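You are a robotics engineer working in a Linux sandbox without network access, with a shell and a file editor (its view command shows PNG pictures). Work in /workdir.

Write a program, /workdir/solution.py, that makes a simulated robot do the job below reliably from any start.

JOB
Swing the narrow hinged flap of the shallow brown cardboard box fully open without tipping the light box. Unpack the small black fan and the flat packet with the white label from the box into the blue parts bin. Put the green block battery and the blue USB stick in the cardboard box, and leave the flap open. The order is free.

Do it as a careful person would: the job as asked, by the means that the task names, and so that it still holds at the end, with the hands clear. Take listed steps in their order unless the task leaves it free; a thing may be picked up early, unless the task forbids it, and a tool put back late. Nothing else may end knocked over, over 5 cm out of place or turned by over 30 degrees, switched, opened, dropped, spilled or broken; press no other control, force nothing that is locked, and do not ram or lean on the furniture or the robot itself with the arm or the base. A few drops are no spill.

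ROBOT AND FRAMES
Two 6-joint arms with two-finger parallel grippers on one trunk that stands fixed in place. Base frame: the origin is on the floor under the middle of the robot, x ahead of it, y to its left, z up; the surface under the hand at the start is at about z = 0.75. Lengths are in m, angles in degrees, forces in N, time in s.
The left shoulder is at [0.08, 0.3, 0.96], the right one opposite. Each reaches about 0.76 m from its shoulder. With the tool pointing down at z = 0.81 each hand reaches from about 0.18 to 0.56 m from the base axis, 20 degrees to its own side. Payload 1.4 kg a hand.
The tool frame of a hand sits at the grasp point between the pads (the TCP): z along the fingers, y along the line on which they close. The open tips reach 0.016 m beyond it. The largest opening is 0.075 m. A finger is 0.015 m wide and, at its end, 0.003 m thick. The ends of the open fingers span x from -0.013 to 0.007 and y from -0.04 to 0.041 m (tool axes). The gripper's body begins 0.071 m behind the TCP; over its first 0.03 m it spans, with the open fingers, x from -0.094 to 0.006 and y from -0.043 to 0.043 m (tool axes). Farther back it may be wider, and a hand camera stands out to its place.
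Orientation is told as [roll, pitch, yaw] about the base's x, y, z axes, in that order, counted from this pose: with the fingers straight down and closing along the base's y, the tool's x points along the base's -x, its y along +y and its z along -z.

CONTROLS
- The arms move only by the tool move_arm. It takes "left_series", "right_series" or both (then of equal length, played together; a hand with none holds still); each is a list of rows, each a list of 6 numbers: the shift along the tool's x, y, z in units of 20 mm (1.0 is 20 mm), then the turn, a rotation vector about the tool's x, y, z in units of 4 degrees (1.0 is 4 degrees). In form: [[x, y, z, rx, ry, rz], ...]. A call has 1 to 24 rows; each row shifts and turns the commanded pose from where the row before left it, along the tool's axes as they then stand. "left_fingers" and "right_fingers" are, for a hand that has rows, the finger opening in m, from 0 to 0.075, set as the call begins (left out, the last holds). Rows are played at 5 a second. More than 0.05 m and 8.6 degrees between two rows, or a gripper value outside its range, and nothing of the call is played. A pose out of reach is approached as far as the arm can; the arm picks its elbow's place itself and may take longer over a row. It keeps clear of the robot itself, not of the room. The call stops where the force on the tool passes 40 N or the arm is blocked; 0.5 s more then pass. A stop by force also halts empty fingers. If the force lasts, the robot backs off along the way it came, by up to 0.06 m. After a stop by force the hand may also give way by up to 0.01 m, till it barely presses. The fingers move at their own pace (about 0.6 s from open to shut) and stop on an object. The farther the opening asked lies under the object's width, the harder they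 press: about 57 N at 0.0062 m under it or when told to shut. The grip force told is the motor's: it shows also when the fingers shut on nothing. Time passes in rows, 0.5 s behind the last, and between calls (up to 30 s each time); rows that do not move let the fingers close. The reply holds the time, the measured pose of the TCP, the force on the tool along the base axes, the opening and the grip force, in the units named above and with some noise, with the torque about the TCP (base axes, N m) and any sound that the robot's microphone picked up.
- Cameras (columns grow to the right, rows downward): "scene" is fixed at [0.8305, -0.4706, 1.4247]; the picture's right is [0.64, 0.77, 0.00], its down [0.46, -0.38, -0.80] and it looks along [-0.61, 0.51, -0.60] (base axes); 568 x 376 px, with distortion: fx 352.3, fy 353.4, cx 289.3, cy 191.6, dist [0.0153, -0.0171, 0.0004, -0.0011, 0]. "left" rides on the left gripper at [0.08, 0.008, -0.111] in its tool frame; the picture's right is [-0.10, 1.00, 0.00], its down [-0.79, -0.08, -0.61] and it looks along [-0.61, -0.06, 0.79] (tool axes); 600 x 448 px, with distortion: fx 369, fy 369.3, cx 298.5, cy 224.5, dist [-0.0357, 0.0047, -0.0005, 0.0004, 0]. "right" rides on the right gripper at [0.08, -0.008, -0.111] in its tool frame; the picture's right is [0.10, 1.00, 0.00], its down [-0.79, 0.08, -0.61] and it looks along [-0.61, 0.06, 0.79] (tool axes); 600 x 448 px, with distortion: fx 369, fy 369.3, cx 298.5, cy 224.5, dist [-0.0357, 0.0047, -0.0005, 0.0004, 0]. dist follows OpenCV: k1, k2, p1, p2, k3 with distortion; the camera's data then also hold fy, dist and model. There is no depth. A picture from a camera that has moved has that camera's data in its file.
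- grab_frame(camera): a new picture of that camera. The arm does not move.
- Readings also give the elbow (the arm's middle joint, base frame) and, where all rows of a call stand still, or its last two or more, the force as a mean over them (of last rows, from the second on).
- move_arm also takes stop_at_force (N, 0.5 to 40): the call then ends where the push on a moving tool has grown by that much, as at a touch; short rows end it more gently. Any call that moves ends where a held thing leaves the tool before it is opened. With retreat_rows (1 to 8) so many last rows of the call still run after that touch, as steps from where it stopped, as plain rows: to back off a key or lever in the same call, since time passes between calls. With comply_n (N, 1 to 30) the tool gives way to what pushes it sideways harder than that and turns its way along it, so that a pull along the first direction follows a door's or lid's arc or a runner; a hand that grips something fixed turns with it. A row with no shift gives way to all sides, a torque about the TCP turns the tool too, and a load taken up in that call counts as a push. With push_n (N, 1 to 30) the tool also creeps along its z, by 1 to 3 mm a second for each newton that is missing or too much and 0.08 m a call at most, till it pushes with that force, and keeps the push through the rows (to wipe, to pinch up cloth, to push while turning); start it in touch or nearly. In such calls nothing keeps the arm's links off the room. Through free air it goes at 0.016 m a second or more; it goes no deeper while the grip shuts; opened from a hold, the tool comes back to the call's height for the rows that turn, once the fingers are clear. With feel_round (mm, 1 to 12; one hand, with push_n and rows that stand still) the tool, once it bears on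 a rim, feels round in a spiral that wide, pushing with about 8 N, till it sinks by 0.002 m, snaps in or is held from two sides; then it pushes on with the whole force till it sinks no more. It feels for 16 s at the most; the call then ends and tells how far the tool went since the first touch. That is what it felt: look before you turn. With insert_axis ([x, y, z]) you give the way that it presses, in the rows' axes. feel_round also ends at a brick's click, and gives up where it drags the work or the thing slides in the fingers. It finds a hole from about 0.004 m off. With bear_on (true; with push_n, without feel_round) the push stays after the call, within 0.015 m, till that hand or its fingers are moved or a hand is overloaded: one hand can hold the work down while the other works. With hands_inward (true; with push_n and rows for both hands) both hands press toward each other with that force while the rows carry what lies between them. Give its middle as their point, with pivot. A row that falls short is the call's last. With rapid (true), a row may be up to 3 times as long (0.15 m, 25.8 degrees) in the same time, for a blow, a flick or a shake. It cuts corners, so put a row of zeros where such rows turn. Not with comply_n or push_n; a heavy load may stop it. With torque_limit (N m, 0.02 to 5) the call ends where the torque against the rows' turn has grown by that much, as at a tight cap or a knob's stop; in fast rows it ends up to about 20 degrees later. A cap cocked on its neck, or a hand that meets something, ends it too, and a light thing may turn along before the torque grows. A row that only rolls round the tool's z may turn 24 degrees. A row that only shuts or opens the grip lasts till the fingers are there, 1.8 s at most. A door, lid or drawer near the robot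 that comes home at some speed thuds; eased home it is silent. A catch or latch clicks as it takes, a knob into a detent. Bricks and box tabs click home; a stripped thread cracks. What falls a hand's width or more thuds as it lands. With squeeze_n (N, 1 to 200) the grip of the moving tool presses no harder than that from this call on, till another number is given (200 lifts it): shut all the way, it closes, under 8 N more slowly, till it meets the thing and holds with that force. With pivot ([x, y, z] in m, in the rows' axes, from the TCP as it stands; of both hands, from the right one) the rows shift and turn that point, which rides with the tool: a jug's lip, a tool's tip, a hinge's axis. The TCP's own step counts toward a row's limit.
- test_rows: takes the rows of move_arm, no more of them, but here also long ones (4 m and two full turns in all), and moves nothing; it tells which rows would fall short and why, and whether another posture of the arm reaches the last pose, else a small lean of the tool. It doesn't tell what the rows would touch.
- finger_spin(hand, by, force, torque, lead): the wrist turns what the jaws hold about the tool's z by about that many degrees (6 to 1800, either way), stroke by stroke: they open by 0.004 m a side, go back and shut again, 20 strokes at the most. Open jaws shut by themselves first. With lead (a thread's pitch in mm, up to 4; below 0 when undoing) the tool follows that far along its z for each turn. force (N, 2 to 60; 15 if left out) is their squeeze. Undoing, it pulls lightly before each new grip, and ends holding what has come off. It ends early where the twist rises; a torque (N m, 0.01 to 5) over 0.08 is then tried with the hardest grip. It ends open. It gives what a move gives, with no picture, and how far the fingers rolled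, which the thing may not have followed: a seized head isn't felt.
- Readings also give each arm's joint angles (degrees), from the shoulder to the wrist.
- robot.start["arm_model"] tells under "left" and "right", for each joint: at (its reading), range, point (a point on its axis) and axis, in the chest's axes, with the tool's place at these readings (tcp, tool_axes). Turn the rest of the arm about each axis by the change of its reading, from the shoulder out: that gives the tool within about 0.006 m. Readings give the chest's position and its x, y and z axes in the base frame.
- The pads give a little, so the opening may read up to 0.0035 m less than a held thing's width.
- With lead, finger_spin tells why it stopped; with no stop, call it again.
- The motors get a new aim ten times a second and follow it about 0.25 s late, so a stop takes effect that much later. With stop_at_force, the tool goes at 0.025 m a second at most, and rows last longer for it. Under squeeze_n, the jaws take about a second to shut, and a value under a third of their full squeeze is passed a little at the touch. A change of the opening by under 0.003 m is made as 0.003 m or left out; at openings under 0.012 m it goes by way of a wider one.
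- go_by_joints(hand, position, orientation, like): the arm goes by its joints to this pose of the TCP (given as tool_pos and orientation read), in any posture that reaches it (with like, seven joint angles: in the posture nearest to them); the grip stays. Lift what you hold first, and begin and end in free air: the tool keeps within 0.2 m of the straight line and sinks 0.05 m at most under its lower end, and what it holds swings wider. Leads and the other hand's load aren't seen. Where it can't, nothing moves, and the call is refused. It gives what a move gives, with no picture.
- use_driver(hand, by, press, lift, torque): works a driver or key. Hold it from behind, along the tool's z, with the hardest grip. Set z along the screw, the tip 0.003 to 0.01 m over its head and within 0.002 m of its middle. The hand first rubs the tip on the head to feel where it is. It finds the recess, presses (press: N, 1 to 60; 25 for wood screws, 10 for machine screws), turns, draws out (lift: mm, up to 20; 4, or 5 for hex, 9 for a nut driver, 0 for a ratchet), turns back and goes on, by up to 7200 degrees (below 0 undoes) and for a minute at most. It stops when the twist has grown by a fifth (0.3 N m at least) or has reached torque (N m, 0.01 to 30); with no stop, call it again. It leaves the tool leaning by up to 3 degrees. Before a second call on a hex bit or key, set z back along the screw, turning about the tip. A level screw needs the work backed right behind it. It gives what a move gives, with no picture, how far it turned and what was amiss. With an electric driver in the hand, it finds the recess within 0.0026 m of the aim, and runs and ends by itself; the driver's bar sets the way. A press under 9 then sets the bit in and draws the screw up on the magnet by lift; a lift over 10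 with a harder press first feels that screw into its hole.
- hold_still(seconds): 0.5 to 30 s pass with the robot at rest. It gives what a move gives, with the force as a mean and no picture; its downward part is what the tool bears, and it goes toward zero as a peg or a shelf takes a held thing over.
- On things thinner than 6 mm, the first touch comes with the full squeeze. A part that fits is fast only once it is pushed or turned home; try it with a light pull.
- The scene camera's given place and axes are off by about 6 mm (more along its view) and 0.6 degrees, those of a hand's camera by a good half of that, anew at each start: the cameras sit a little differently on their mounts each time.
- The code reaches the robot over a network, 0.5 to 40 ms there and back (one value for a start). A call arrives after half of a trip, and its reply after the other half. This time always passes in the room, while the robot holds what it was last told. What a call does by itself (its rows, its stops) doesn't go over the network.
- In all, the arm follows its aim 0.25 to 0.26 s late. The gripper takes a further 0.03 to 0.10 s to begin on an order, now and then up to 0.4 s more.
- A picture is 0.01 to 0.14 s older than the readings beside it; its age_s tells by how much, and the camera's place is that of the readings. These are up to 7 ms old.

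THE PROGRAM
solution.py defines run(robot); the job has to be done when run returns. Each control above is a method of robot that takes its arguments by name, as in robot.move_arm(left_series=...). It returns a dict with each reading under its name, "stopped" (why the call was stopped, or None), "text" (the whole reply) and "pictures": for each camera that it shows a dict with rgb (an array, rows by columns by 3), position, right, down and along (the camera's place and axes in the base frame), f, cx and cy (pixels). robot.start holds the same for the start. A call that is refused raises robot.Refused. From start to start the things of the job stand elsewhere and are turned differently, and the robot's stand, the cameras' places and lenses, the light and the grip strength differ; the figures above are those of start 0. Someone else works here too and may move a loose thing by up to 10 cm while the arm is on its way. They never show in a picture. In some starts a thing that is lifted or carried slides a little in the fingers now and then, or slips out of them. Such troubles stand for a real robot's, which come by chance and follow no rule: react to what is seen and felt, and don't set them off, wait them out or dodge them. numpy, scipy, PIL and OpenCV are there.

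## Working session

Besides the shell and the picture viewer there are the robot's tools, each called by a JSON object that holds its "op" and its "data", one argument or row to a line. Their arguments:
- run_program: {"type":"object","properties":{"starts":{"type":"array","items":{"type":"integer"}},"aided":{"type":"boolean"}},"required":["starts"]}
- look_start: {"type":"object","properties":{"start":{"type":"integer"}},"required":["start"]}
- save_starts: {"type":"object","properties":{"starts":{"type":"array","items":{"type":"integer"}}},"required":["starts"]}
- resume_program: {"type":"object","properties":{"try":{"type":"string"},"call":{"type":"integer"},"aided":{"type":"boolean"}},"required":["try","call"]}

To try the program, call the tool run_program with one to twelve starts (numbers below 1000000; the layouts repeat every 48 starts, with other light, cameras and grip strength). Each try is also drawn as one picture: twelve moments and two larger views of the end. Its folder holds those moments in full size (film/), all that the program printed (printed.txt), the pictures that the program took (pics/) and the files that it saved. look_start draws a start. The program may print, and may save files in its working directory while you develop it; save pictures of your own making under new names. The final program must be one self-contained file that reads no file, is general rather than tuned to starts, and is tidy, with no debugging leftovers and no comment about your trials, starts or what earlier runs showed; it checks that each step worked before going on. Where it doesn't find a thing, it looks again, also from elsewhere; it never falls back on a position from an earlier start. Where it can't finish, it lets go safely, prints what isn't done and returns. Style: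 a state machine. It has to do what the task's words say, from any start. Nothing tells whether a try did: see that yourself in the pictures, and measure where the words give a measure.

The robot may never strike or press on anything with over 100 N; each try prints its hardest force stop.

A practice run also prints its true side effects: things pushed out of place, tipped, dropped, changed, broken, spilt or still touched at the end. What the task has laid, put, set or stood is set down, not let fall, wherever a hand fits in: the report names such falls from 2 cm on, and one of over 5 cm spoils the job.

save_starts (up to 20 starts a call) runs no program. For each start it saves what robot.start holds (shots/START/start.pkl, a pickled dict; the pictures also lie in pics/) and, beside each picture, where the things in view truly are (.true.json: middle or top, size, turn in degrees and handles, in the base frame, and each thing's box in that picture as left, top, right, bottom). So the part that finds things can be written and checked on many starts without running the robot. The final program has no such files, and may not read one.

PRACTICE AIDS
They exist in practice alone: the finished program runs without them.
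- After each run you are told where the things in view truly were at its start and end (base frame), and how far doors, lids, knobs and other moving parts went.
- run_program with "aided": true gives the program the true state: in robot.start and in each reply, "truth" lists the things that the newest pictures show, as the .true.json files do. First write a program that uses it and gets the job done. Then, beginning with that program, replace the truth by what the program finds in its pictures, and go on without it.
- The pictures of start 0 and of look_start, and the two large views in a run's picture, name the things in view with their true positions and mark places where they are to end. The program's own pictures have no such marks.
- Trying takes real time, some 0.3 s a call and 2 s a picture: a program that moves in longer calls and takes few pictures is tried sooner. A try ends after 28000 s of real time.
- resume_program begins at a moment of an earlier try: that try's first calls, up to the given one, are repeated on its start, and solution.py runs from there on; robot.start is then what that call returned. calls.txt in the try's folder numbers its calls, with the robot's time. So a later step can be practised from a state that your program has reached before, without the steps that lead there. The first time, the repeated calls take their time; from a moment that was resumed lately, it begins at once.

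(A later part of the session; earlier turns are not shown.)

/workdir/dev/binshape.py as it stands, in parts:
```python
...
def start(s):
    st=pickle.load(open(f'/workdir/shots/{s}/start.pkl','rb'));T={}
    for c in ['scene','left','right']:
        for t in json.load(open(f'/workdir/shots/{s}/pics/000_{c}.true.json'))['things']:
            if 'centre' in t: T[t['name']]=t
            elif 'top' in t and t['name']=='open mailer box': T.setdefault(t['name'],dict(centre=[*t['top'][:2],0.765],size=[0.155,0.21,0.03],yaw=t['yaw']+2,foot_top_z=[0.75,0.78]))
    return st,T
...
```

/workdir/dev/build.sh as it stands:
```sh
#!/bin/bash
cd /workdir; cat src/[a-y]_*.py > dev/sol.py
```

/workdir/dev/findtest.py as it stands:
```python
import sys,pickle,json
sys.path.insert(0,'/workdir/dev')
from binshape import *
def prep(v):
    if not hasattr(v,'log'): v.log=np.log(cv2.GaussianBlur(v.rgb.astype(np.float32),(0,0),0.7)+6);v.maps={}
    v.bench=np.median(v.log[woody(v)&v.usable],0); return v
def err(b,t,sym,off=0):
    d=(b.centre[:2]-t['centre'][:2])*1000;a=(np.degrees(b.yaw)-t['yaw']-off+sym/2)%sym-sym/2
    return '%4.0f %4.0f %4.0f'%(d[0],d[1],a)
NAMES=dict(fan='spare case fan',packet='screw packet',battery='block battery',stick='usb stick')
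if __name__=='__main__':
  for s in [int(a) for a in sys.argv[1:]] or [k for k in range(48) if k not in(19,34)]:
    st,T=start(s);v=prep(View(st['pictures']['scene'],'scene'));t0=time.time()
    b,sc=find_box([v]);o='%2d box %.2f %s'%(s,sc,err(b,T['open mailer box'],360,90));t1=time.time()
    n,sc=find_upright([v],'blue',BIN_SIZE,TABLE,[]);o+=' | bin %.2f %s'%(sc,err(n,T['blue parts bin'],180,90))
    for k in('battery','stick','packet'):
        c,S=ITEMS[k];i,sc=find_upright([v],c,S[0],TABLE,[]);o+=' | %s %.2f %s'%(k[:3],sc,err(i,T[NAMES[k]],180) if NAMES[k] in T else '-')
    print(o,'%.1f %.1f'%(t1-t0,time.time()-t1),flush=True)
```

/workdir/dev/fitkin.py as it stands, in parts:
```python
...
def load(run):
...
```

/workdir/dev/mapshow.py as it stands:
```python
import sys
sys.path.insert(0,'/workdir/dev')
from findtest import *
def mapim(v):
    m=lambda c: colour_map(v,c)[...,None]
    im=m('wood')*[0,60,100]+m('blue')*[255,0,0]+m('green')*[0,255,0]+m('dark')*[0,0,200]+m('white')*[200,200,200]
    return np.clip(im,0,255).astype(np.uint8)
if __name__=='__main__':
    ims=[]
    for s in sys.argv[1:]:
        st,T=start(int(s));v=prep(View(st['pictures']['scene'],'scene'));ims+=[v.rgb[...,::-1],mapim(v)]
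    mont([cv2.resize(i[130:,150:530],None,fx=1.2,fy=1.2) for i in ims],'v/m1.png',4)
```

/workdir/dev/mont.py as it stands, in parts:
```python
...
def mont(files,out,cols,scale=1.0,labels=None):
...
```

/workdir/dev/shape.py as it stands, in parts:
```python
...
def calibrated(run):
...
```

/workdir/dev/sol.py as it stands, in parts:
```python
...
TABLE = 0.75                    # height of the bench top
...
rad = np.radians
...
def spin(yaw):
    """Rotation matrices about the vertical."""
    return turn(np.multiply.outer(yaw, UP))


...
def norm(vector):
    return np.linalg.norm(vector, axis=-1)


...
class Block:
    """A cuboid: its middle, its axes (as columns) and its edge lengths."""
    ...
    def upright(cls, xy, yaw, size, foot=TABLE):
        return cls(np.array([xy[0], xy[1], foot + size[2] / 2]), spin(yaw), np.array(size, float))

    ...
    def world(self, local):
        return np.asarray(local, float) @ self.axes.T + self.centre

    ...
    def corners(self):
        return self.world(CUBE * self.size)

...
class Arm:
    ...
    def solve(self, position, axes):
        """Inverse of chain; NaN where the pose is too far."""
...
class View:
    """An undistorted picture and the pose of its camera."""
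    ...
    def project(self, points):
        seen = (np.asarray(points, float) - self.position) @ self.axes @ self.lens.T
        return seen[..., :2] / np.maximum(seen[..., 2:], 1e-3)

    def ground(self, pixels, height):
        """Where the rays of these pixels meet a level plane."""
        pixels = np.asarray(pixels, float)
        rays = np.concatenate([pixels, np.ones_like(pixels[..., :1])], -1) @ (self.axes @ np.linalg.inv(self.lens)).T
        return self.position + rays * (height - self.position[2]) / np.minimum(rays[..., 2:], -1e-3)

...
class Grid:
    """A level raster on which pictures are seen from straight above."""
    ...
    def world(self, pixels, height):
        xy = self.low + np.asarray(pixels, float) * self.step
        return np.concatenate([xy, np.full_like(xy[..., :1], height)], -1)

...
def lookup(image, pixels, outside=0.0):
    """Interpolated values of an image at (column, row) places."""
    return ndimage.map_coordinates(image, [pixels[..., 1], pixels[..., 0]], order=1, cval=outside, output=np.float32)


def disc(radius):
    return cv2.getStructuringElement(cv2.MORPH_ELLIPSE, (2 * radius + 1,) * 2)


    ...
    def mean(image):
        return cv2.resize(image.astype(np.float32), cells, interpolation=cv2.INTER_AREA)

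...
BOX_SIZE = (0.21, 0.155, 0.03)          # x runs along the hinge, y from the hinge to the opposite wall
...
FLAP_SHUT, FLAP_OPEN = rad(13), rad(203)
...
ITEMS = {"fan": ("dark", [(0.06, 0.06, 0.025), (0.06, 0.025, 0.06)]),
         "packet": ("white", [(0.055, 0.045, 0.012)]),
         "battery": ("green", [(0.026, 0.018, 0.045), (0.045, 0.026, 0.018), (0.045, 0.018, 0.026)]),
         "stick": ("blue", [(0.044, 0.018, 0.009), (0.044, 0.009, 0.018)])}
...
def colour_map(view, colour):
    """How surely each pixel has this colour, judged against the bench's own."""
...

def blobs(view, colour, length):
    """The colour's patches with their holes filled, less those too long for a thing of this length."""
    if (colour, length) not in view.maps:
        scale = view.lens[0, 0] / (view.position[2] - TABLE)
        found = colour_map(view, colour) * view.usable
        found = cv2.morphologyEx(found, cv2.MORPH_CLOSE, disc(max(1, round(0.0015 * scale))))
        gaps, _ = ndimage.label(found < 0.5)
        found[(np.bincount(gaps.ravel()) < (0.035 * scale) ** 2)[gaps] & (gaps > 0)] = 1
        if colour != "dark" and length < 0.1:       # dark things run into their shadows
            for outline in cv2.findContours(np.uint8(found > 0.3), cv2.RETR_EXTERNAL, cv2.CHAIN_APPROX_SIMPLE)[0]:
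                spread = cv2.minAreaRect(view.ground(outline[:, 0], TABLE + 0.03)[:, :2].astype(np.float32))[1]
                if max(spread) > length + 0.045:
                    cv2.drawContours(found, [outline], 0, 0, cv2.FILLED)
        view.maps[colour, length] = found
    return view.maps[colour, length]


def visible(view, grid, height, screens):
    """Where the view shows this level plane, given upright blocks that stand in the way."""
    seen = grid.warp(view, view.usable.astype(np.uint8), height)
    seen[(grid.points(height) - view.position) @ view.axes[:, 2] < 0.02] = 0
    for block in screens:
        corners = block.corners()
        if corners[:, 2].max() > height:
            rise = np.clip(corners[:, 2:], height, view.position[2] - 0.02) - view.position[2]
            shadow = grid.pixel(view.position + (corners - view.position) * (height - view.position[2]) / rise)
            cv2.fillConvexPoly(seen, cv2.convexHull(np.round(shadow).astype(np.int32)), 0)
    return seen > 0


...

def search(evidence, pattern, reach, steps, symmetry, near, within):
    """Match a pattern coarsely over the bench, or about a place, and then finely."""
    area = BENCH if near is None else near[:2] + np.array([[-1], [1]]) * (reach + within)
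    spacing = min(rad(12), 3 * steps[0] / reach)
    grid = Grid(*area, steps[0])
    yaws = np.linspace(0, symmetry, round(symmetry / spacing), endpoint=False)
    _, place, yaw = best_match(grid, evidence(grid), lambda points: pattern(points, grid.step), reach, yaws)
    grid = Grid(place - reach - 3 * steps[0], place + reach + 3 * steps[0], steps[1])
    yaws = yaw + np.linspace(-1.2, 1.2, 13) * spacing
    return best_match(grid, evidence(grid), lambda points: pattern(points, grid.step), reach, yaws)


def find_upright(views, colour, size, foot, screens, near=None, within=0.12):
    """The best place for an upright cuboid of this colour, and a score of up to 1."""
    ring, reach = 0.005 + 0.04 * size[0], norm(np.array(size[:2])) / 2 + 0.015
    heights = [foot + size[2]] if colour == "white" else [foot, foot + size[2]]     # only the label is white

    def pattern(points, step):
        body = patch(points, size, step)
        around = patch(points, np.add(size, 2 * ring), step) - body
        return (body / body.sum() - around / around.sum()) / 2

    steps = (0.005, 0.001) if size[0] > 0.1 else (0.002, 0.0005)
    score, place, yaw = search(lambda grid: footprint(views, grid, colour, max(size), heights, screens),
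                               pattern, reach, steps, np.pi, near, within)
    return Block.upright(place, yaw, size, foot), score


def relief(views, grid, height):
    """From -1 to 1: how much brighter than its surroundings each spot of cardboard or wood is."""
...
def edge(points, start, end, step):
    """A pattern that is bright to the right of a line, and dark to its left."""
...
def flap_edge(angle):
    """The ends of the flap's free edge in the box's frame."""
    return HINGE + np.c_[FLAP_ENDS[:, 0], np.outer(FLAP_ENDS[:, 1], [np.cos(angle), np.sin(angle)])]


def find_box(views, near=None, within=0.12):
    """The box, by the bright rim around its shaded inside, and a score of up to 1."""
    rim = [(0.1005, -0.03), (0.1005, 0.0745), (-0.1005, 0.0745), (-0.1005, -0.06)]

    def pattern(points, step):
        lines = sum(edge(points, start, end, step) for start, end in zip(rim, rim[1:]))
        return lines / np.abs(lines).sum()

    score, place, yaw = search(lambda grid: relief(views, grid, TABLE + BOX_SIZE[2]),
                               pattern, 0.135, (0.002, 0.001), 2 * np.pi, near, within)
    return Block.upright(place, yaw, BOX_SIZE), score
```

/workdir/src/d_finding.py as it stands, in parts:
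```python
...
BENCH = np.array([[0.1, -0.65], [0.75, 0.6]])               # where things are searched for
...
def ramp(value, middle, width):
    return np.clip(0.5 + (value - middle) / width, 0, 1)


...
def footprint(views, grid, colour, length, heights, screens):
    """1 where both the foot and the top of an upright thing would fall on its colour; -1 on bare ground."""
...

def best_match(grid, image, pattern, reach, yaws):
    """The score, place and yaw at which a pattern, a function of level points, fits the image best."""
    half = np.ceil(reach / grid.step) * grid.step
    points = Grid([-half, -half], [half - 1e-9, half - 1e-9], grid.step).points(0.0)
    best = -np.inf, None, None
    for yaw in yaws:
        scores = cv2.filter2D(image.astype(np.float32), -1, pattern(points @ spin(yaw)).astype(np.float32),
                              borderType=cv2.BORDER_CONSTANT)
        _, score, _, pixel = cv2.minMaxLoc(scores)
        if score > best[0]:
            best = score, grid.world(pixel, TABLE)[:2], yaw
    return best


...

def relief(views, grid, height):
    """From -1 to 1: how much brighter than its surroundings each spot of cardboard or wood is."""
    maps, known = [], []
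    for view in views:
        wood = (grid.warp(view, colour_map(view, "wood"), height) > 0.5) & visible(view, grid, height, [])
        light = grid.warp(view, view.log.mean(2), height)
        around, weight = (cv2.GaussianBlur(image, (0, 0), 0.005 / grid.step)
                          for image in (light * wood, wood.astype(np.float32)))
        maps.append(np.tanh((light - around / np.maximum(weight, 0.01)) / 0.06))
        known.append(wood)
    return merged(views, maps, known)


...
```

View /workdir/v/m1.png

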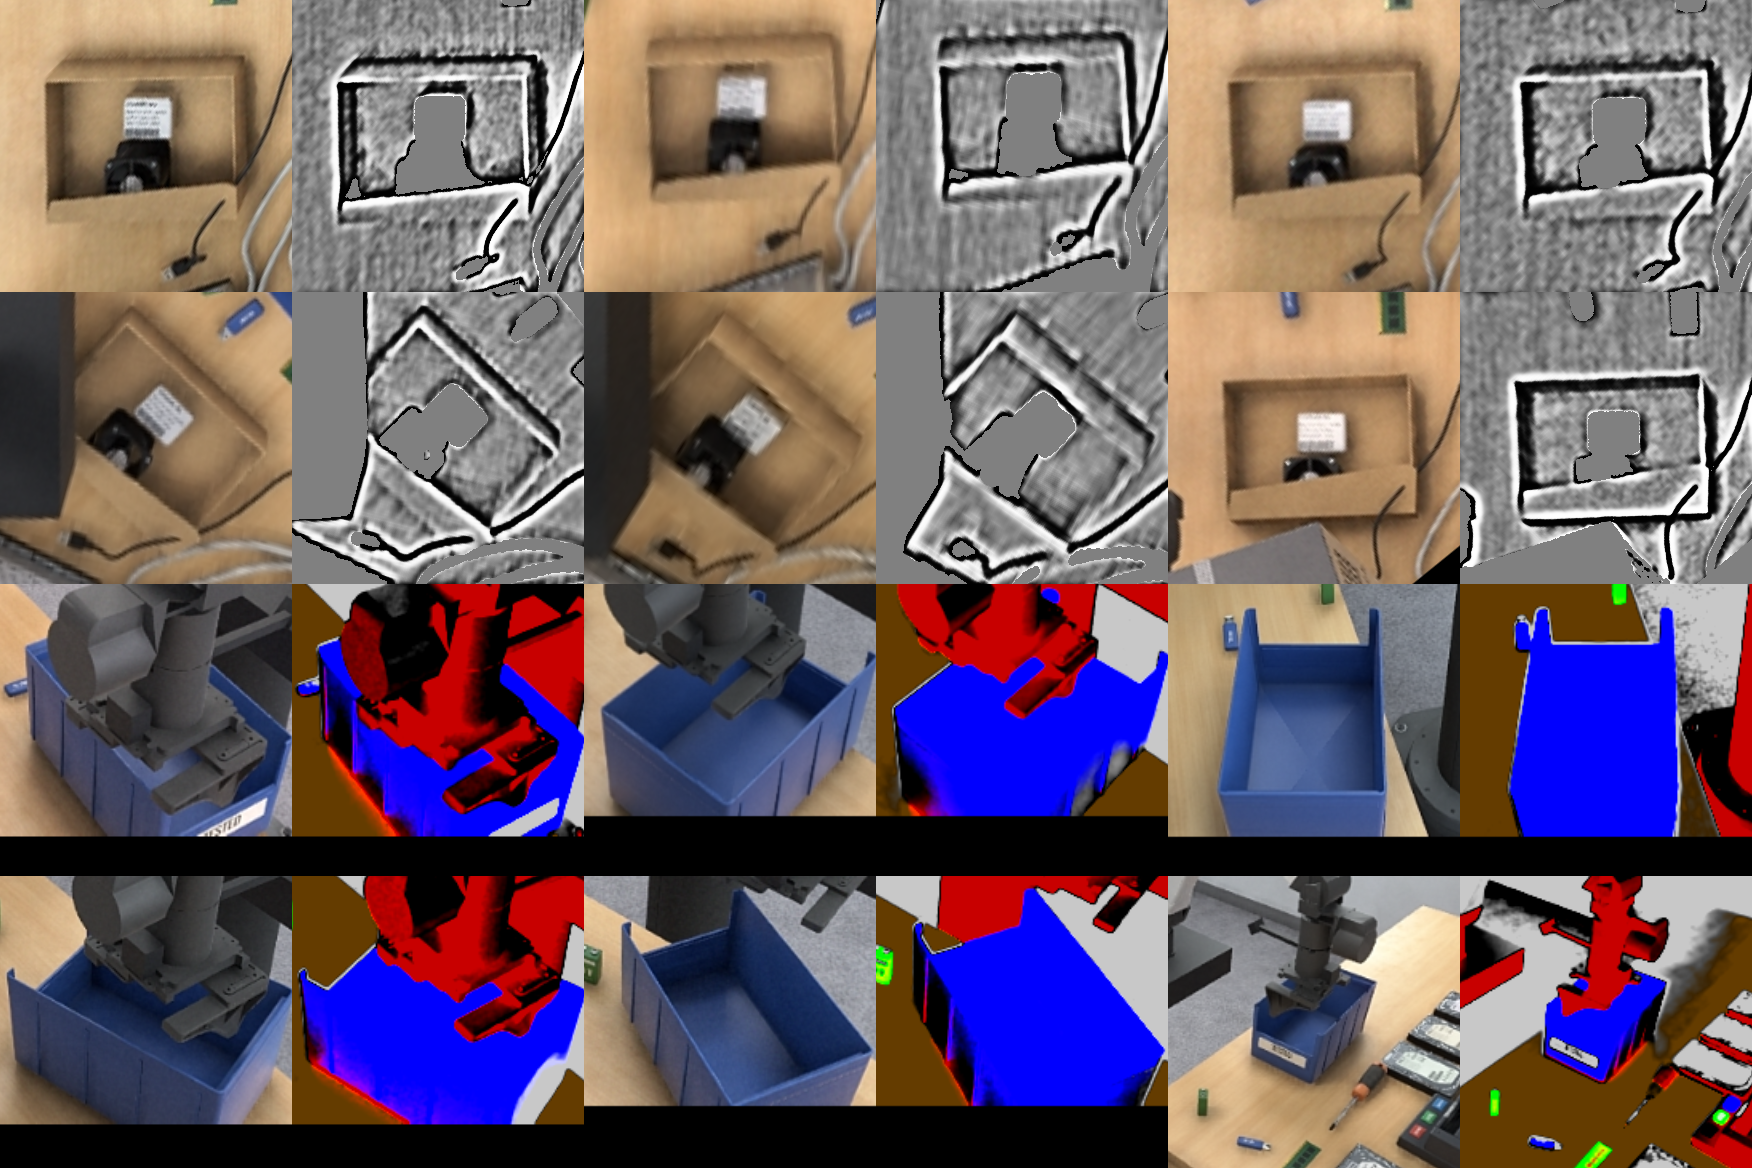

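```bash
cd /workdir && export OMP_NUM_THREADS=1 && python - <<'E'
s=open('src/d_finding.py').read()
old=s[s.index("def blobs"):s.index("def visible")]
new='''def blobs(view, colour, length):
    """The colour's patches, filled in, less those too long for a thing of this length."""
    if (colour, length) not in view.maps:
        scale = view.lens[0, 0] / (view.position[2] - TABLE)
        found = colour_map(view, colour) * view.usable
        found = cv2.morphologyEx(found, cv2.MORPH_CLOSE, disc(max(1, round(0.0015 * scale))))
        if colour == "dark":                        # dark things run into shadows and cables
            gaps, _ = ndimage.label(found < 0.5)
            found[(np.bincount(gaps.ravel()) < (0.035 * scale) ** 2)[gaps] & (gaps > 0)] = 1
        else:
            solid = np.zeros(view.shape, np.uint8)
            for outline in cv2.findContours(np.uint8(found > 0.4), cv2.RETR_EXTERNAL, cv2.CHAIN_APPROX_SIMPLE)[0]:
                spread = cv2.minAreaRect(view.ground(outline[:, 0], TABLE + 0.03)[:, :2].astype(np.float32))[1]
                if length > 0.1 or max(spread) < length + 0.045:
                    cv2.fillConvexPoly(solid, cv2.convexHull(outline), 1)
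            found = np.maximum(found * cv2.dilate(solid, disc(1)), cv2.erode(solid, disc(1)))
        view.maps[colour, length] = found
    return view.maps[colour, length]


'''
s=s.replace(old,new)
old=s[s.index("def find_box"):]
new='''def find_box(views, near=None, within=0.12, yaw=None):
    """The box, by the bright rim around its shaded inside, and a score of up to 1.

    The shut flap's edge tells its sides apart; given a rough yaw, the flap is left out.
    """
    rim = [(0.1005, -0.03), (0.1005, 0.0745), (-0.1005, 0.0745), (-0.1005, -0.06)]
    edges = list(zip(rim, rim[1:]))
    if yaw is None:
        eye = np.mean([view.position for view in views], 0)
        edges.append(flap_edge(FLAP_SHUT)[:, :2])

    def pattern(points, step):
        lines = sum(edge(points, start, end, step) for start, end in edges)
        return lines / np.abs(lines).sum()

    turns = (0, 2 * np.pi) if yaw is None else (yaw - rad(40), yaw + rad(40))
    score, place, yaw = search(lambda grid: relief(views, grid, TABLE + BOX_SIZE[2]),
                               pattern, 0.135, (0.002, 0.001), turns, near, within)
    return Block.upright(place, yaw, BOX_SIZE), score


'''
s=s.replace(old,new)
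s=s.replace("def search(evidence, pattern, reach, steps, symmetry, near, within):","def search(evidence, pattern, reach, steps, turns, near, within):")
s=s.replace("yaws = np.linspace(0, symmetry, round(symmetry / spacing), endpoint=False)","yaws = np.arange(*turns, spacing)")
s=s.replace("pattern, reach, steps, np.pi, near, within)","pattern, reach, steps, (0, np.pi), near, within)")
open('src/d_finding.py','w').write(s)
E
dev/build.sh; cat > dev/boxtest.py <<'E'
import sys
sys.path.insert(0,'/workdir/dev')
from findtest import *
import sol
for s in [int(a) for a in sys.argv[1:]]:
    st,T=start(s);v=prep(View(st['pictures']['scene'],'scene'));t0=time.time()
    p,ps=find_upright([v],'white',ITEMS['packet'][1][0],TABLE,[])
    b,sc=find_box([v],p.centre,0.03);o='%2d pk %.2f box %.2f %s'%(s,ps,sc,err(b,T['open mailer box'],360,90));t1=time.time()
    S=sol.search
    sol.search=lambda e,pa,r,stp,tu,n,w:S(e,pa,r,stp,(b.yaw+rad(40),b.yaw+rad(320)),n,w)
    b2,sc2=find_box([v],p.centre,0.03);sol.search=S
    print(o,'second %.2f'%sc2,err(b2,T['open mailer box'],360,90),'%.1f'%(t1-t0),flush=True)
E
python dev/boxtest.py $(seq 0 18) 20 21 22 23 > /tmp/a.txt & python dev/boxtest.py $(seq 24 33) $(seq 35 47) > /tmp/b.txt; wait; paste /tmp/a.txt /tmp/b.txt
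```

```text
 0 pk 0.79 box 0.53    5   -8   -0 second 0.36    4   27  175 2.5	24 pk 0.79 box 0.58   -1   -3    1 second 0.40   -1   34  176 2.5
 1 pk 0.76 box 0.63   -1   -4    0 second 0.37   -2   32  175 2.4	25 pk 0.68 box 0.36   12   10    0 second 0.31    7   45 -175 2.4
 2 pk 0.85 box 0.58    9  -26    1 second 0.29    7    9  176 2.4	26 pk 0.76 box 0.60   -1   -1    0 second 0.36   -1   36  174 2.4
 3 pk 0.67 box 0.26   51  -13  172 second 0.24   -8  -27    1 1.9	27 pk 0.78 box 0.49   -3  -10   -1 second 0.38   -7   26 -175 2.4
 4 pk 0.80 box 0.55    3   -8    0 second 0.33    2   27  175 1.7	28 pk 0.78 box 0.58   17    7   -0 second 0.37   17   42  175 2.4
 5 pk 0.83 box 0.66    2    0    0 second 0.35    1   37  175 1.7	29 pk 0.80 box 0.36    8    2   -0 second 0.31   27   25 -176 2.4
 6 pk 0.74 box 0.43  -14  -16   -1 second 0.36   11   11 -177 1.8	30 pk 0.86 box 0.57    2    1   -1 second 0.32  -23  -24   89 2.3
 7 pk 0.83 box 0.58    1    1    0 second 0.32   -1   37  175 1.8	31 pk 0.81 box 0.57    4   -7    1 second 0.37    2   29  176 1.8
 8 pk 0.86 box 0.47   18   19   -0 second 0.35  -11   55  174 2.1	32 pk 0.79 box 0.60   -8    0    0 second 0.33   -9   35  175 2.3
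 9 pk 0.78 box 0.44   -8  -14   -1 second 0.40  -11   22 -176 1.9	33 pk 0.74 box 0.46    1   -4   -0 second 0.34   -2   31 -175 2.1
10 pk 0.65 box 0.28   20   17  175 second 0.23   -4   -9    0 1.7	35 pk 0.77 box 0.47    6    7    0 second 0.38    4   32 -177 1.6
11 pk 0.81 box 0.58    5  -12    0 second 0.31    4   24  176 2.3	36 pk 0.86 box 0.67   17    6    0 second 0.40   16   43  174 1.7
12 pk 0.79 box 0.44   -7   -1   -1 second 0.36   -8   26 -179 2.3	37 pk 0.73 box 0.50  -15   -5   -0 second 0.37  -18   30 -175 1.7
13 pk 0.66 box 0.30    4   12  175 second 0.27  -32  -26    0 2.3	38 pk 0.76 box 0.65    7    2    0 second 0.35    6   38  174 1.9
14 pk 0.73 box 0.28   36  -36    0 second 0.23   50    2  173 2.3	39 pk 0.74 box 0.51   -3   16    0 second 0.35   -4   51  175 2.1
15 pk 0.77 box 0.47    4   -6   -1 second 0.40    3   30 -177 2.3	40 pk 0.75 box 0.45   -9   -5    0 second 0.35  -11   31 -175 2.0
16 pk 0.68 box 0.40   -9   -9    0 second 0.31  -10   36 -180 2.1	41 pk 0.76 box 0.56   -3   -2    0 second 0.31   -4   33  175 2.1
17 pk 0.75 box 0.52   -2   -7    0 second 0.38   -2   28  176 2.0	42 pk 0.74 box 0.60   -2   -8   -0 second 0.34   -2   28  175 1.6
18 pk 0.77 box 0.55   -3   -3   -0 second 0.32   -5   32  174 1.9	43 pk 0.75 box 0.53   -8    6    0 second 0.38   -9   41  175 1.6
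20 pk 0.75 box 0.63    0    8    0 second 0.35   -1   44  174 1.9	44 pk 0.76 box 0.48    9   -4    0 second 0.30    5   31 -175 1.5
21 pk 0.72 box 0.46   -6  -15   -0 second 0.39   18   12 -176 1.6	45 pk 0.73 box 0.46    3   -8   -0 second 0.33    2   27  174 1.9
22 pk 0.78 box 0.53  -19   10   -0 second 0.36  -20   46  174 1.7	46 pk 0.78 box 0.62    6   -5    0 second 0.36    5   31  176 1.9
23 pk 0.68 box 0.41   -9  -18   -1 second 0.33   16    9 -177 1.6	47 pk 0.74 box 0.29   44    2  173 second 0.30   38  -42    0 1.9
```

```bash
cd /workdir && export OMP_NUM_THREADS=1 && python - <<'E'
s=open('src/d_finding.py').read()
old=s[s.index("def best_match"):s.index("def relief")]
new='''def best_match(grid, layers, reach, yaws):
    """The score, place and yaw at which patterns fit their maps best.

    A layer is a function that gives the map on a grid, and one that gives the pattern at level points.
    """
    half = np.ceil(reach / grid.step) * grid.step
    points = Grid([-half, -half], [half - 1e-9, half - 1e-9], grid.step).points(0.0)
    maps = [evidence(grid).astype(np.float32) for evidence, _ in layers]
    best = -np.inf, None, None
    for yaw in yaws:
        kernels = np.array([pattern(points @ spin(yaw), grid.step) for _, pattern in layers], np.float32)
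        scores = sum(cv2.filter2D(image, -1, kernel, borderType=cv2.BORDER_CONSTANT)
                     for image, kernel in zip(maps, kernels / np.abs(kernels).sum()))
        _, score, _, pixel = cv2.minMaxLoc(scores)
        if score > best[0]:
            best = score, grid.world(pixel, TABLE)[:2], yaw
    return best


def search(layers, reach, steps, turns, near, within):
    """Match coarsely over the bench, or about a place, and then finely."""
    area = BENCH if near is None else near[:2] + np.array([[-1], [1]]) * (reach + within)
    spacing = min(rad(12), 3 * steps[0] / reach)
    _, place, yaw = best_match(Grid(*area, steps[0]), layers, reach, np.arange(*turns, spacing))
    grid = Grid(place - reach - 3 * steps[0], place + reach + 3 * steps[0], steps[1])
    return best_match(grid, layers, reach, yaw + np.linspace(-1.2, 1.2, 13) * spacing)


def patch(points, size, step):
    """One inside a rectangle about the origin, zero outside it."""
    return ramp(np.abs(points[..., :2]), np.array(size[:2]) / 2, -step).prod(-1)


def find_upright(views, colour, size, foot, screens, near=None, within=0.12):
    """The best place for an upright cuboid of this colour, and a score of up to 1."""
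    ring, reach = 0.005 + 0.04 * size[0], norm(np.array(size[:2])) / 2 + 0.015
    heights = [foot + size[2]] if colour == "white" else [foot, foot + size[2]]     # only the label is white

    def pattern(points, step):
        body = patch(points, size, step)
        around = patch(points, np.add(size, 2 * ring), step) - body
        return body / body.sum() - around / around.sum()

    layer = lambda grid: footprint(views, grid, colour, max(size), heights, screens), pattern
    steps = (0.005, 0.001) if size[0] > 0.1 else (0.002, 0.0005)
    score, place, yaw = search([layer], reach, steps, (0, np.pi), near, within)
    return Block.upright(place, yaw, size, foot), score


'''
s=s.replace(old,new)
old=s[s.index("def find_box"):]
new='''def edge_layer(views, height, corners):
    return (lambda grid: relief(views, grid, height),
            lambda points, step: sum(edge(points, start, end, step) for start, end in zip(corners, corners[1:])))


def find_box(views, near=None, within=0.12, yaw=None):
    """The box, by the bright rim around its shaded inside, and a score of up to 1.

    The shut flap's edge tells its sides apart; given a rough yaw, the flap is left out.
    """
    rim = [(0.1005, -0.03), (0.1005, 0.0745), (-0.1005, 0.0745), (-0.1005, -0.06)]
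    layers = [edge_layer(views, TABLE + BOX_SIZE[2], rim)]
    if yaw is None:
        ends = flap_edge(FLAP_SHUT)
        layers.append(edge_layer(views, TABLE + BOX_SIZE[2] / 2 + ends[:, 2].mean(), ends[:, :2]))
    turns = (0, 2 * np.pi) if yaw is None else (yaw - rad(40), yaw + rad(40))
    score, place, yaw = search(layers, 0.135, (0.002, 0.001), turns, near, within)
    return Block.upright(place, yaw, BOX_SIZE), score


'''
s=s.replace(old,new)
open('src/d_finding.py','w').write(s)
E
dev/build.sh; sed -i 's/lambda e,pa,r,stp,tu,n,w:S(e,pa,r,stp/lambda e,r,stp,tu,n,w:S(e,r,stp/' dev/boxtest.py
python dev/boxtest.py $(seq 0 18) 20 21 22 23 > /tmp/a.txt & python dev/boxtest.py $(seq 24 33) $(seq 35 47) > /tmp/b.txt; wait; paste /tmp/a.txt /tmp/b.txt
```

```text
 0 pk 0.80 box 0.61    6   -9    0 second 0.40    4   22  175 3.0	24 pk 0.81 box 0.56   -1   -3    0 second 0.37   -2   30  176 2.2
 1 pk 0.78 box 0.63   -1   -4    0 second 0.35   -2   30  175 2.2	25 pk 0.69 box 0.49   11   17    0 second 0.33    8   45 -175 2.9
 2 pk 0.87 box 0.59    9  -26    1 second 0.27    7    8  176 3.0	26 pk 0.78 box 0.53   -1   -2    0 second 0.33   -1   32  174 2.7
 3 pk 0.68 box 0.34   -0  -16   -1 second 0.24   57   -8  170 3.0	27 pk 0.80 box 0.58   -3   -3   -0 second 0.37   -6   26 -176 2.8
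 4 pk 0.82 box 0.63    3   -9    1 second 0.34    2   23  175 3.0	28 pk 0.80 box 0.64   18    6    0 second 0.39   17   38  175 2.8
 5 pk 0.85 box 0.66    2    0    0 second 0.32    1   35  175 2.8	29 pk 0.81 box 0.61    9    2   -0 second 0.33   27   25 -176 3.0
 6 pk 0.75 box 0.64   -7  -10   -1 second 0.37   11   11 -177 2.8	30 pk 0.87 box 0.68    2    2   -1 second 0.32  -23  -24   89 3.0
 7 pk 0.85 box 0.62    1    1    1 second 0.32   -1   34  175 3.0	31 pk 0.82 box 0.57    4   -7    1 second 0.34    2   28  176 2.8
 8 pk 0.87 box 0.60  -11   18   -0 second 0.33  -11   56  174 2.8	32 pk 0.81 box 0.63   -8   -1    0 second 0.34   -9   32  175 2.8
 9 pk 0.80 box 0.59   -8   -5   -1 second 0.36  -10   22 -176 2.2	33 pk 0.75 box 0.54    1    1    0 second 0.31   -1   31 -176 2.8
10 pk 0.66 box 0.35   -6  -10   -1 second 0.24   51   -4  170 2.4	35 pk 0.78 box 0.67    6    7   -0 second 0.40    4   32 -177 2.8
11 pk 0.82 box 0.61    6  -12    1 second 0.31    4   21  176 3.0	36 pk 0.87 box 0.67   17    6    0 second 0.38   16   42  174 2.9
12 pk 0.80 box 0.66   -7   -2   -1 second 0.36   -9   28 -176 2.4	37 pk 0.74 box 0.61  -15    0    0 second 0.35  -17   30 -176 2.9
13 pk 0.66 box 0.35  -23  -15   -1 second 0.24   11   19  176 3.1	38 pk 0.78 box 0.66    7    1    0 second 0.34    6   34  175 2.9
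14 pk 0.73 box 0.41    2   -3    0 second 0.25   29   29  175 3.1	39 pk 0.75 box 0.49   -3   14    0 second 0.36   -4   45  175 3.2
15 pk 0.78 box 0.62    4    5   -1 second 0.40    3   30 -176 2.9	40 pk 0.76 box 0.63   -8    6    1 second 0.36  -11   31 -174 3.2
16 pk 0.69 box 0.58   -9   -0    0 second 0.34  -12   27 -175 2.8	41 pk 0.77 box 0.59   -3   -3    0 second 0.31   -4   30  175 3.1
17 pk 0.77 box 0.54   -1   -9    1 second 0.38   -2   22  176 2.8	42 pk 0.76 box 0.62   -2   -8    0 second 0.34   -3   25  175 3.0
18 pk 0.78 box 0.63   -4   -4    0 second 0.34   -5   28  174 2.1	43 pk 0.77 box 0.54   -8    4    1 second 0.39   -9   36  175 2.5
20 pk 0.77 box 0.62    0    7    0 second 0.34   -1   40  175 3.2	44 pk 0.77 box 0.51    9   -1    0 second 0.29    4   31 -175 3.2
21 pk 0.73 box 0.61    2   -7   -0 second 0.39   18   12 -176 2.5	45 pk 0.74 box 0.53    3   -9   -0 second 0.36    2   23  174 3.4
22 pk 0.80 box 0.51  -18    9    0 second 0.35  -21   42  174 2.6	46 pk 0.80 box 0.62    6   -6    1 second 0.37    5   26  176 3.4
23 pk 0.69 box 0.53    1   -8   -1 second 0.33   16    9 -177 2.5	47 pk 0.75 box 0.47   -2   -3   -0 second 0.29   48    6  174 3.4
```

```bash
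cd /workdir && export OMP_NUM_THREADS=1 && cat > dev/handtest.py <<'E'
import sys
sys.path.insert(0,'/workdir/dev')
from findtest import *
from mapshow import mapim
run=sys.argv[1]
V,T=calibrated(run)
for v in V: prep(v)
for h in('left','right'):
    ref=np.median([v.bench for v in V if v.camera==h],0);print(h,np.std([v.bench for v in V if v.camera==h],0))
    for v in V:
        if v.camera==h: v.bench=ref
R=V[1:27];L=V[27:];box=tb(T['open mailer box'])
def vis(v,p): 
    u=v.project(np.array([p]));return lookup(v.usable,u)[0]>0.5
def show(name,f,t,sym,off,views):
    t0=time.time();b,sc=f(views[:12]);print(name,'multi %.2f'%sc,err(b,t,sym,off),'%.1fs'%(time.time()-t0));tt=dict(centre=b.centre,yaw=np.degrees(b.yaw))
    o=[]
    for v in views[:14]:
        c,sc=f([v]);o.append('%.2f[%s]'%(sc,' '.join(err(c,tt,sym).split())))
    print('   ',' '.join(o),flush=True)
show('box',lambda W:find_box(W,box.centre,0.03,rad(2)),T['open mailer box'],360,90,[v for v in R if vis(v,box.centre+[0,0.05,0])])
for k in ITEMS:
    t=T[NAMES[k]];c,S=ITEMS[k]
    show(k,lambda W:find_upright(W,c,S[0],t['foot_top_z'][0],[],np.array(t['centre'])),t,90 if k=='fan' else 180,0,[v for v in R if vis(v,t['centre'])])
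t=T['blue parts bin']
show('bin',lambda W:find_upright(W,'blue',BIN_SIZE,TABLE,[],np.array(t['centre'])),t,180,90,[v for v in L if vis(v,t['centre'])])
ims=[]
for v in R[3:26:4]+L[3:26:4]: ims+=[v.rgb[...,::-1],mapim(v)]
mont(ims,'v/m1.png' if run[-2]=='t' else 'v/m2.png',6,0.52)
E
python dev/handtest.py runs/006_start1 > /tmp/a.txt & python dev/handtest.py runs/006_start12 > /tmp/b.txt; wait; cat /tmp/a.txt /tmp/b.txt
```

```text
left [0.05 0.05 0.05]
right [0.06 0.06 0.06]
box multi 0.60   -2    7    1 1.4s
    0.51[1 -1 0] 0.73[1 -1 0] 0.55[0 -2 0] 0.67[0 0 0] 0.38[-1 1 0] 0.27[-13 24 0] 0.15[-81 19 1] 0.54[0 -1 0] 0.40[0 1 0] 0.59[0 -2 -1] 0.23[1 2 1] 0.46[-2 2 0]
fan multi 0.50    1   25  -10 0.6s
    0.54[2 -6 -44] 0.46[-3 9 12] 0.24[-3 4 5] 0.41[-3 8 13] 0.50[2 -1 -17] 0.48[-3 10 14] 0.49[0 -2 0]
packet multi 0.85   -3    9    0 0.4s
    0.53[0 1 -0] 0.90[1 -1 0] 0.96[-1 -2 0] 0.75[-1 -1 0] 0.84[1 2 0] 0.84[1 2 0] 0.82[0 -2 0] 0.63[1 1 0] 0.84[1 -2 0] 0.64[0 1 0] 0.96[-3 1 0]
battery multi 0.82   -4    7    2 0.3s
    0.70[-0 0 0] 0.79[1 -1 0] 0.86[-1 1 0] 0.88[1 -1 -2] 0.84[-2 1 0] 0.82[1 -1 0] 0.28[36 -107 -11] 0.84[-2 1 -2] 0.85[1 -0 -2] 0.86[1 1 2] 0.80[1 0 -2] 0.87[1 -1 -2] 0.88[1 -1 -2] 0.81[1 -2 0]
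stick multi 0.80   -4    1    1 0.3s
    0.82[-1 0 0] 0.81[0 -1 0] 0.77[-1 2 0] 0.80[1 -1 0] 0.55[-1 -3 0] 0.70[-2 1 0] 0.88[0 0 0] 0.87[0 -1 0] 0.81[1 1 0] 0.80[1 -1 0] 0.80[-1 1 0] 0.70[0 -1 0] 0.49[1 14 0] 0.78[1 -2 0]
bin multi 0.60    6    2    2 1.0s
    0.29[-11 4 -2] 0.36[80 -16 0] 0.33[70 -70 -65] 0.28[48 29 84] 0.43[4 -2 0] 0.26[3 -11 18] 0.25[6 1 -2]
left [0.07 0.07 0.08]
right [0.05 0.05 0.05]
box multi 0.63    6   -3   -0 1.2s
    0.50[0 -1 -1] 0.42[0 2 0] 0.75[1 0 0] 0.52[0 -2 0] 0.21[33 23 -1] 0.34[18 1 0] 0.39[22 -1 0] 0.65[0 0 0] 0.58[0 -0 -1] 0.27[-16 25 -1] 0.29[-1 0 -1] 0.52[0 1 0] 0.31[-27 -2 1] 0.33[0 -0 -1]
fan multi 0.47    7   20    4 0.5s
    0.35[1 -5 -6] 0.49[-2 3 2] 0.33[2 3 6] 0.46[1 5 0] 0.31[-2 3 -3] 0.47[1 -2 -6] 0.46[-1 -14 -31] 0.23[-42 113 -13]
packet multi 0.85    6   -2    0 0.4s
    0.81[0 0 0] 0.96[-0 -3 0] 0.78[1 1 0] 0.73[1 0 0] 0.96[1 -1 0] 0.60[1 0 0] 0.81[1 1 0] 0.43[-1 2 -3] 0.58[0 2 0] 0.55[-0 -2 0] 0.61[-13 -1 0] 0.44[0 1 -0] 0.71[1 -1 0] 0.79[-1 2 0]
battery multi 0.84    9   -2   -0 0.3s
    0.90[1 -1 0] 0.90[0 -1 0] 0.88[0 2 0] 0.86[1 -1 0] 0.60[-1 2 -2] 0.34[0 -1 -2] 0.86[1 -1 0] 0.85[-2 0 0] 0.88[0 -1 0] 0.90[1 2 0] 0.88[0 1 0] 0.33[2 -1 -2] 0.88[0 -1 0] 0.89[1 -1 0]
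stick multi 0.78    7  -10    0 0.4s
    0.77[1 0 0] 0.76[0 0 0] 0.70[1 3 0] 0.63[0 -1 0] 0.79[-0 -2 0] 0.77[0 0 0] 0.75[-0 3 0] 0.87[0 1 0] 0.82[2 -0 0] 0.66[-0 0 0] 0.85[0 -1 0] 0.81[0 0 0] 0.75[-2 2 0] 0.86[0 0 0]
bin multi 0.82    9   -2   -0 0.9s
    0.34[-5 -40 -2] 0.42[-1 1 0] 0.26[5 -38 -61] 0.43[-1 2 0] 0.56[0 0 0] 0.28[-14 -40 -90] 0.48[-5 -37 -1] 0.30[2 -4 0] 0.40[2 -2 -1] 0.53[0 -5 0] 0.50[-1 0 -1] 0.46[1 2 1]
```

View /workdir/v/m2.png

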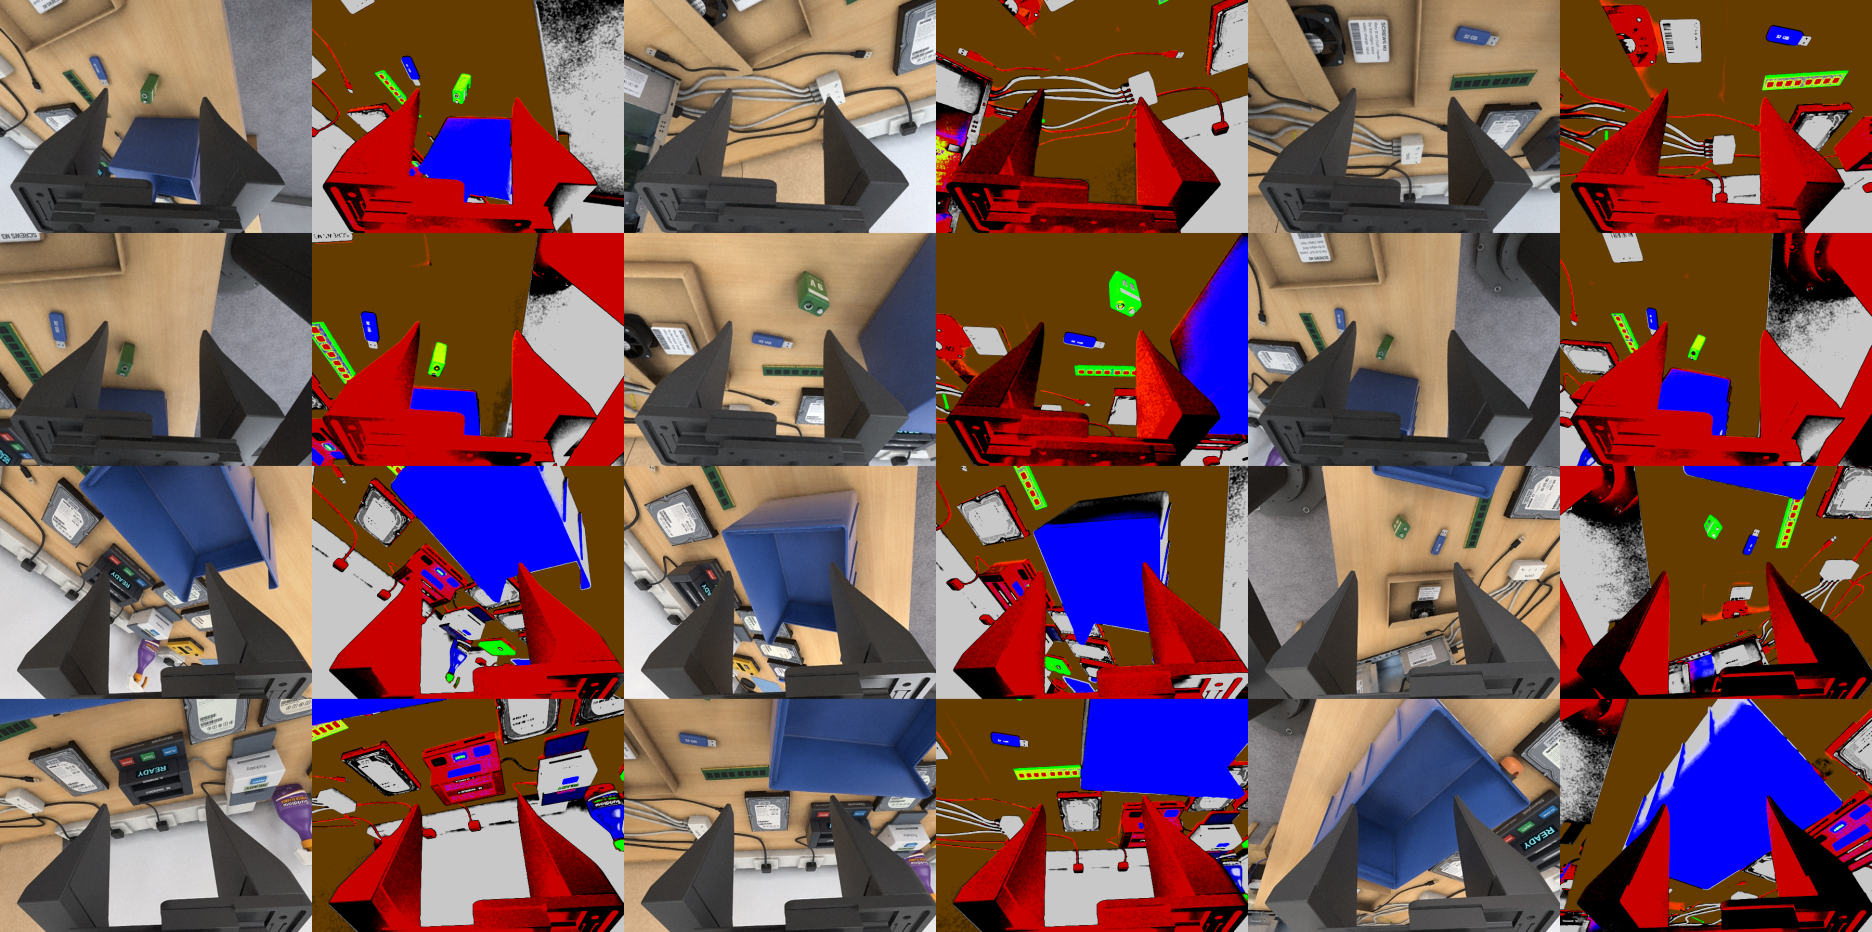

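```bash
cd /workdir && export OMP_NUM_THREADS=1 && cat > dev/lag.py <<'E'
import sys
sys.path.insert(0,'/workdir/dev')
from findtest import *
for run in('runs/006_start1','runs/006_start12'):
    D=pickle.load(open(run+'/log.pkl','rb'));L=D['log']
    for h in('right','left'):
        a=Arm(h,D['model'][h],np.array([0,0,.96]));E=[];M=[];prev=None;Q=[]
        for l in L:
            if l['cam']!=h: continue
            q=a.solve(np.array(l['read'][h+'_tool_pos']),ori(l['read'][h+'_orientation']));c=a.solve(*l['cmd'][h])
            side=1 if a.high[0]>-a.low[0] else -1
            H=np.array(l['hist'][h]);d=H[-1]-H[-2]
            E.append(np.degrees(q-c));M.append(np.degrees(d));Q.append(q)
        E=np.array(E);M=np.array(M);Q=np.array(Q)
        print(run,h)
        for j in range(6):
            s=np.sign(M[:,j]);big=np.abs(M[:,j])>4
            A=np.c_[np.ones(big.sum()),s[big]];x=np.linalg.lstsq(A,E[big,j],rcond=None)[0]
            print('  j',j,'n',big.sum(),'bias %.2f lag %.2f res %.2f  absmean %.2f max %.2f'%(*x,np.std(E[big,j]-A@x),np.abs(E[:,j]).mean(),np.abs(E[:,j]).max()))
E
python dev/lag.py; cat runs/006_start1/calls.txt | head -12
```

```text
runs/006_start1 right
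  j 0 n 20 bias -0.03 lag -0.15 res 0.18  absmean 0.19 max 0.46
  j 1 n 23 bias -0.22 lag -0.76 res 0.54  absmean 0.85 max 1.38
  j 2 n 24 bias 0.42 lag -0.54 res 1.00  absmean 0.82 max 4.28
  j 3 n 22 bias -0.08 lag -0.18 res 0.33  absmean 0.42 max 2.68
  j 4 n 20 bias 0.13 lag 0.25 res 0.19  absmean 0.27 max 0.75
  j 5 n 23 bias -0.13 lag -0.22 res 0.19  absmean 0.27 max 0.65
runs/006_start1 left
  j 0 n 22 bias -0.05 lag 0.23 res 0.14  absmean 0.23 max 0.46
  j 1 n 21 bias 0.33 lag -0.52 res 0.42  absmean 0.61 max 1.21
  j 2 n 23 bias -0.28 lag -0.22 res 0.62  absmean 0.51 max 2.06
  j 3 n 22 bias 0.17 lag -0.14 res 0.38  absmean 0.32 max 1.05
  j 4 n 17 bias -0.04 lag -0.22 res 0.20  absmean 0.26 max 0.50
  j 5 n 25 bias -0.10 lag 0.35 res 0.18  absmean 0.36 max 0.67
runs/006_start12 right
  j 0 n 20 bias -0.05 lag -0.15 res 0.17  absmean 0.18 max 0.47
  j 1 n 23 bias 0.07 lag -0.67 res 0.71  absmean 0.87 max 2.26
  j 2 n 24 bias 0.06 lag -0.32 res 1.12  absmean 0.83 max 3.29
  j 3 n 22 bias 0.01 lag -0.15 res 0.75  absmean 0.48 max 2.42
  j 4 n 21 bias 0.02 lag 0.30 res 0.16  absmean 0.29 max 0.57
  j 5 n 24 bias -0.05 lag -0.16 res 0.19  absmean 0.22 max 0.46
runs/006_start12 left
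  j 0 n 22 bias -0.10 lag 0.23 res 0.13  absmean 0.25 max 0.50
  j 1 n 21 bias 0.20 lag -0.51 res 0.42  absmean 0.62 max 1.11
  j 2 n 23 bias -0.19 lag -0.38 res 0.50  absmean 0.53 max 1.13
  j 3 n 21 bias 0.12 lag -0.28 res 0.31  absmean 0.35 max 1.07
  j 4 n 17 bias -0.01 lag -0.25 res 0.20  absmean 0.27 max 0.59
  j 5 n 25 bias -0.07 lag 0.29 res 0.17  absmean 0.29 max 0.62
1 0.1 s grab_frame
2 1.4 s move_arm
3 3.3 s move_arm
4 3.4 s grab_frame
5 4.7 s move_arm
6 4.7 s grab_frame
7 7.9 s move_arm
8 7.9 s grab_frame
9 9.0 s move_arm
10 9.0 s grab_frame
11 11.4 s move_arm
12 11.4 s grab_frame
```

```bash
cd /workdir && export OMP_NUM_THREADS=1 && cat > /tmp/t.py <<'E'
import sys
sys.path.insert(0,'/workdir/dev')
from findtest import *
ims=[]
for s in (3,13,6,21,0,31):
    st,T=start(s);print(s,st['right_tool_pos'],st['right_orientation'],st['right_joint angles'],st['left_orientation'],T.get('open desktop computer',{}).get('centre'),T.get('open desktop computer',{}).get('yaw'))
    v=View(st['pictures']['scene'],'scene');im=v.rgb[...,::-1].copy();im=(255*(im/255)**0.7).astype(np.uint8)
    beam=Block(np.array([0,0,0.875]),np.eye(3),np.array([0.26,0.78,0.05]))
    for u in v.project(beam.corners()): cv2.circle(im,tuple(np.round(u).astype(int)),2,(0,0,255),-1)
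    if s in(3,6,0): ims+=[im,(255*(st['pictures']['right']['rgb'][...,::-1]/255)**0.7).astype(np.uint8)]
    else: ims+=[im]
mont(ims,'v/m1.png',3)
st,T=start(3)
for k,t in T.items():
    if 'lead' in k or 'plug' in k or 'monitor' in k: print(k,t)
E
python /tmp/t.py | cut -c1-330; ls runs/004_start3 runs/004_start3/pics; cat runs/004_start3/printed.txt | head -20
```

```text
3 [0.2177, -0.7186, 0.8881] [-0.8, 0.4, -0.2] [-64.0, 46.2, 0.0, 60.9, 72.4, 90.7, -63.8] [-0.3, -0.5, -0.1] None None
13 [0.2178, -0.7183, 0.8876] [-0.7, 0.4, -0.2] [-64.0, 46.3, 0.0, 60.8, 72.4, 90.6, -63.8] [-0.3, -0.6, -0.1] None None
6 [0.1597, -0.5396, 0.8835] [-0.1, 0.5, -0.1] [-58.8, 6.1, 0.0, 120.8, 53.2, 90.5, -58.7] [-0.3, -0.2, -0.5] [0.041, -0.605, 0.919] 154.0
21 [0.1581, -0.5385, 0.8838] [0.2, 0.8, 0.0] [-58.9, 6.1, 0.0, 120.7, 53.7, 90.5, -58.9] [-0.3, -0.2, -0.5] [0.041, -0.605, 0.919] 154.0
0 [0.3085, -0.2989, 0.8868] [0.4, -0.8, 0.3] [0.0, 7.7, 0.0, 118.0, 53.5, 89.6, -0.3] [-0.6, -0.4, -0.1] [0.357, -0.448, 0.919] -161.0
31 [0.396, -0.2972, 0.8842] [0.4, 0.2, 0.6] [0.3, 26.8, 0.0, 93.4, 60.0, 89.6, -0.3] [-0.4, -0.2, -0.6] [0.407, -0.498, 0.919] -161.0
monitor power cord {'name': 'monitor power cord', 'centre': [0.283, -0.805, 0.764], 'corners': [[0.73, -0.56, 0.803], [0.659, -0.504, 0.758], [-0.227, -0.929, 0.85], [-0.137, -1.006, 0.769]], 'top_z': 0.85, 'box': [-6, 93, 384, 355]}
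grey network lead {'name': 'grey network lead', 'centre': [0.298, -0.576, 0.755], 'corners': [[0.428, -0.558, 0.759], [0.431, -0.55, 0.76], [0.176, -0.62, 0.762], [0.182, -0.626, 0.762]], 'top_z': 0.762, 'box': [446, 34, 503, 250]}
video lead {'name': 'video lead', 'centre': [0.028, -0.782, 0.794], 'corners': [[0.211, -0.75, 0.769], [0.212, -0.695, 0.852], [-0.256, -0.861, 0.78], [-0.238, -0.896, 0.825]], 'top_z': 0.959, 'box': [135, -4, 604, 305]}
usb plug {'name': 'usb plug', 'centre': [0.15, -0.549, 0.754], 'size': [0.031, 0.014, 0.008], 'yaw': 160.0, 'tilt': 0, 'foot_top_z': [0.75, 0.758]}
runs/004_start3:
pics

runs/004_start3/pics:
000_left.json
000_left.png
000_right.json
000_right.png
000_scene.json
000_scene.pngcat: runs/004_start3/printed.txt: No such file or directory
```

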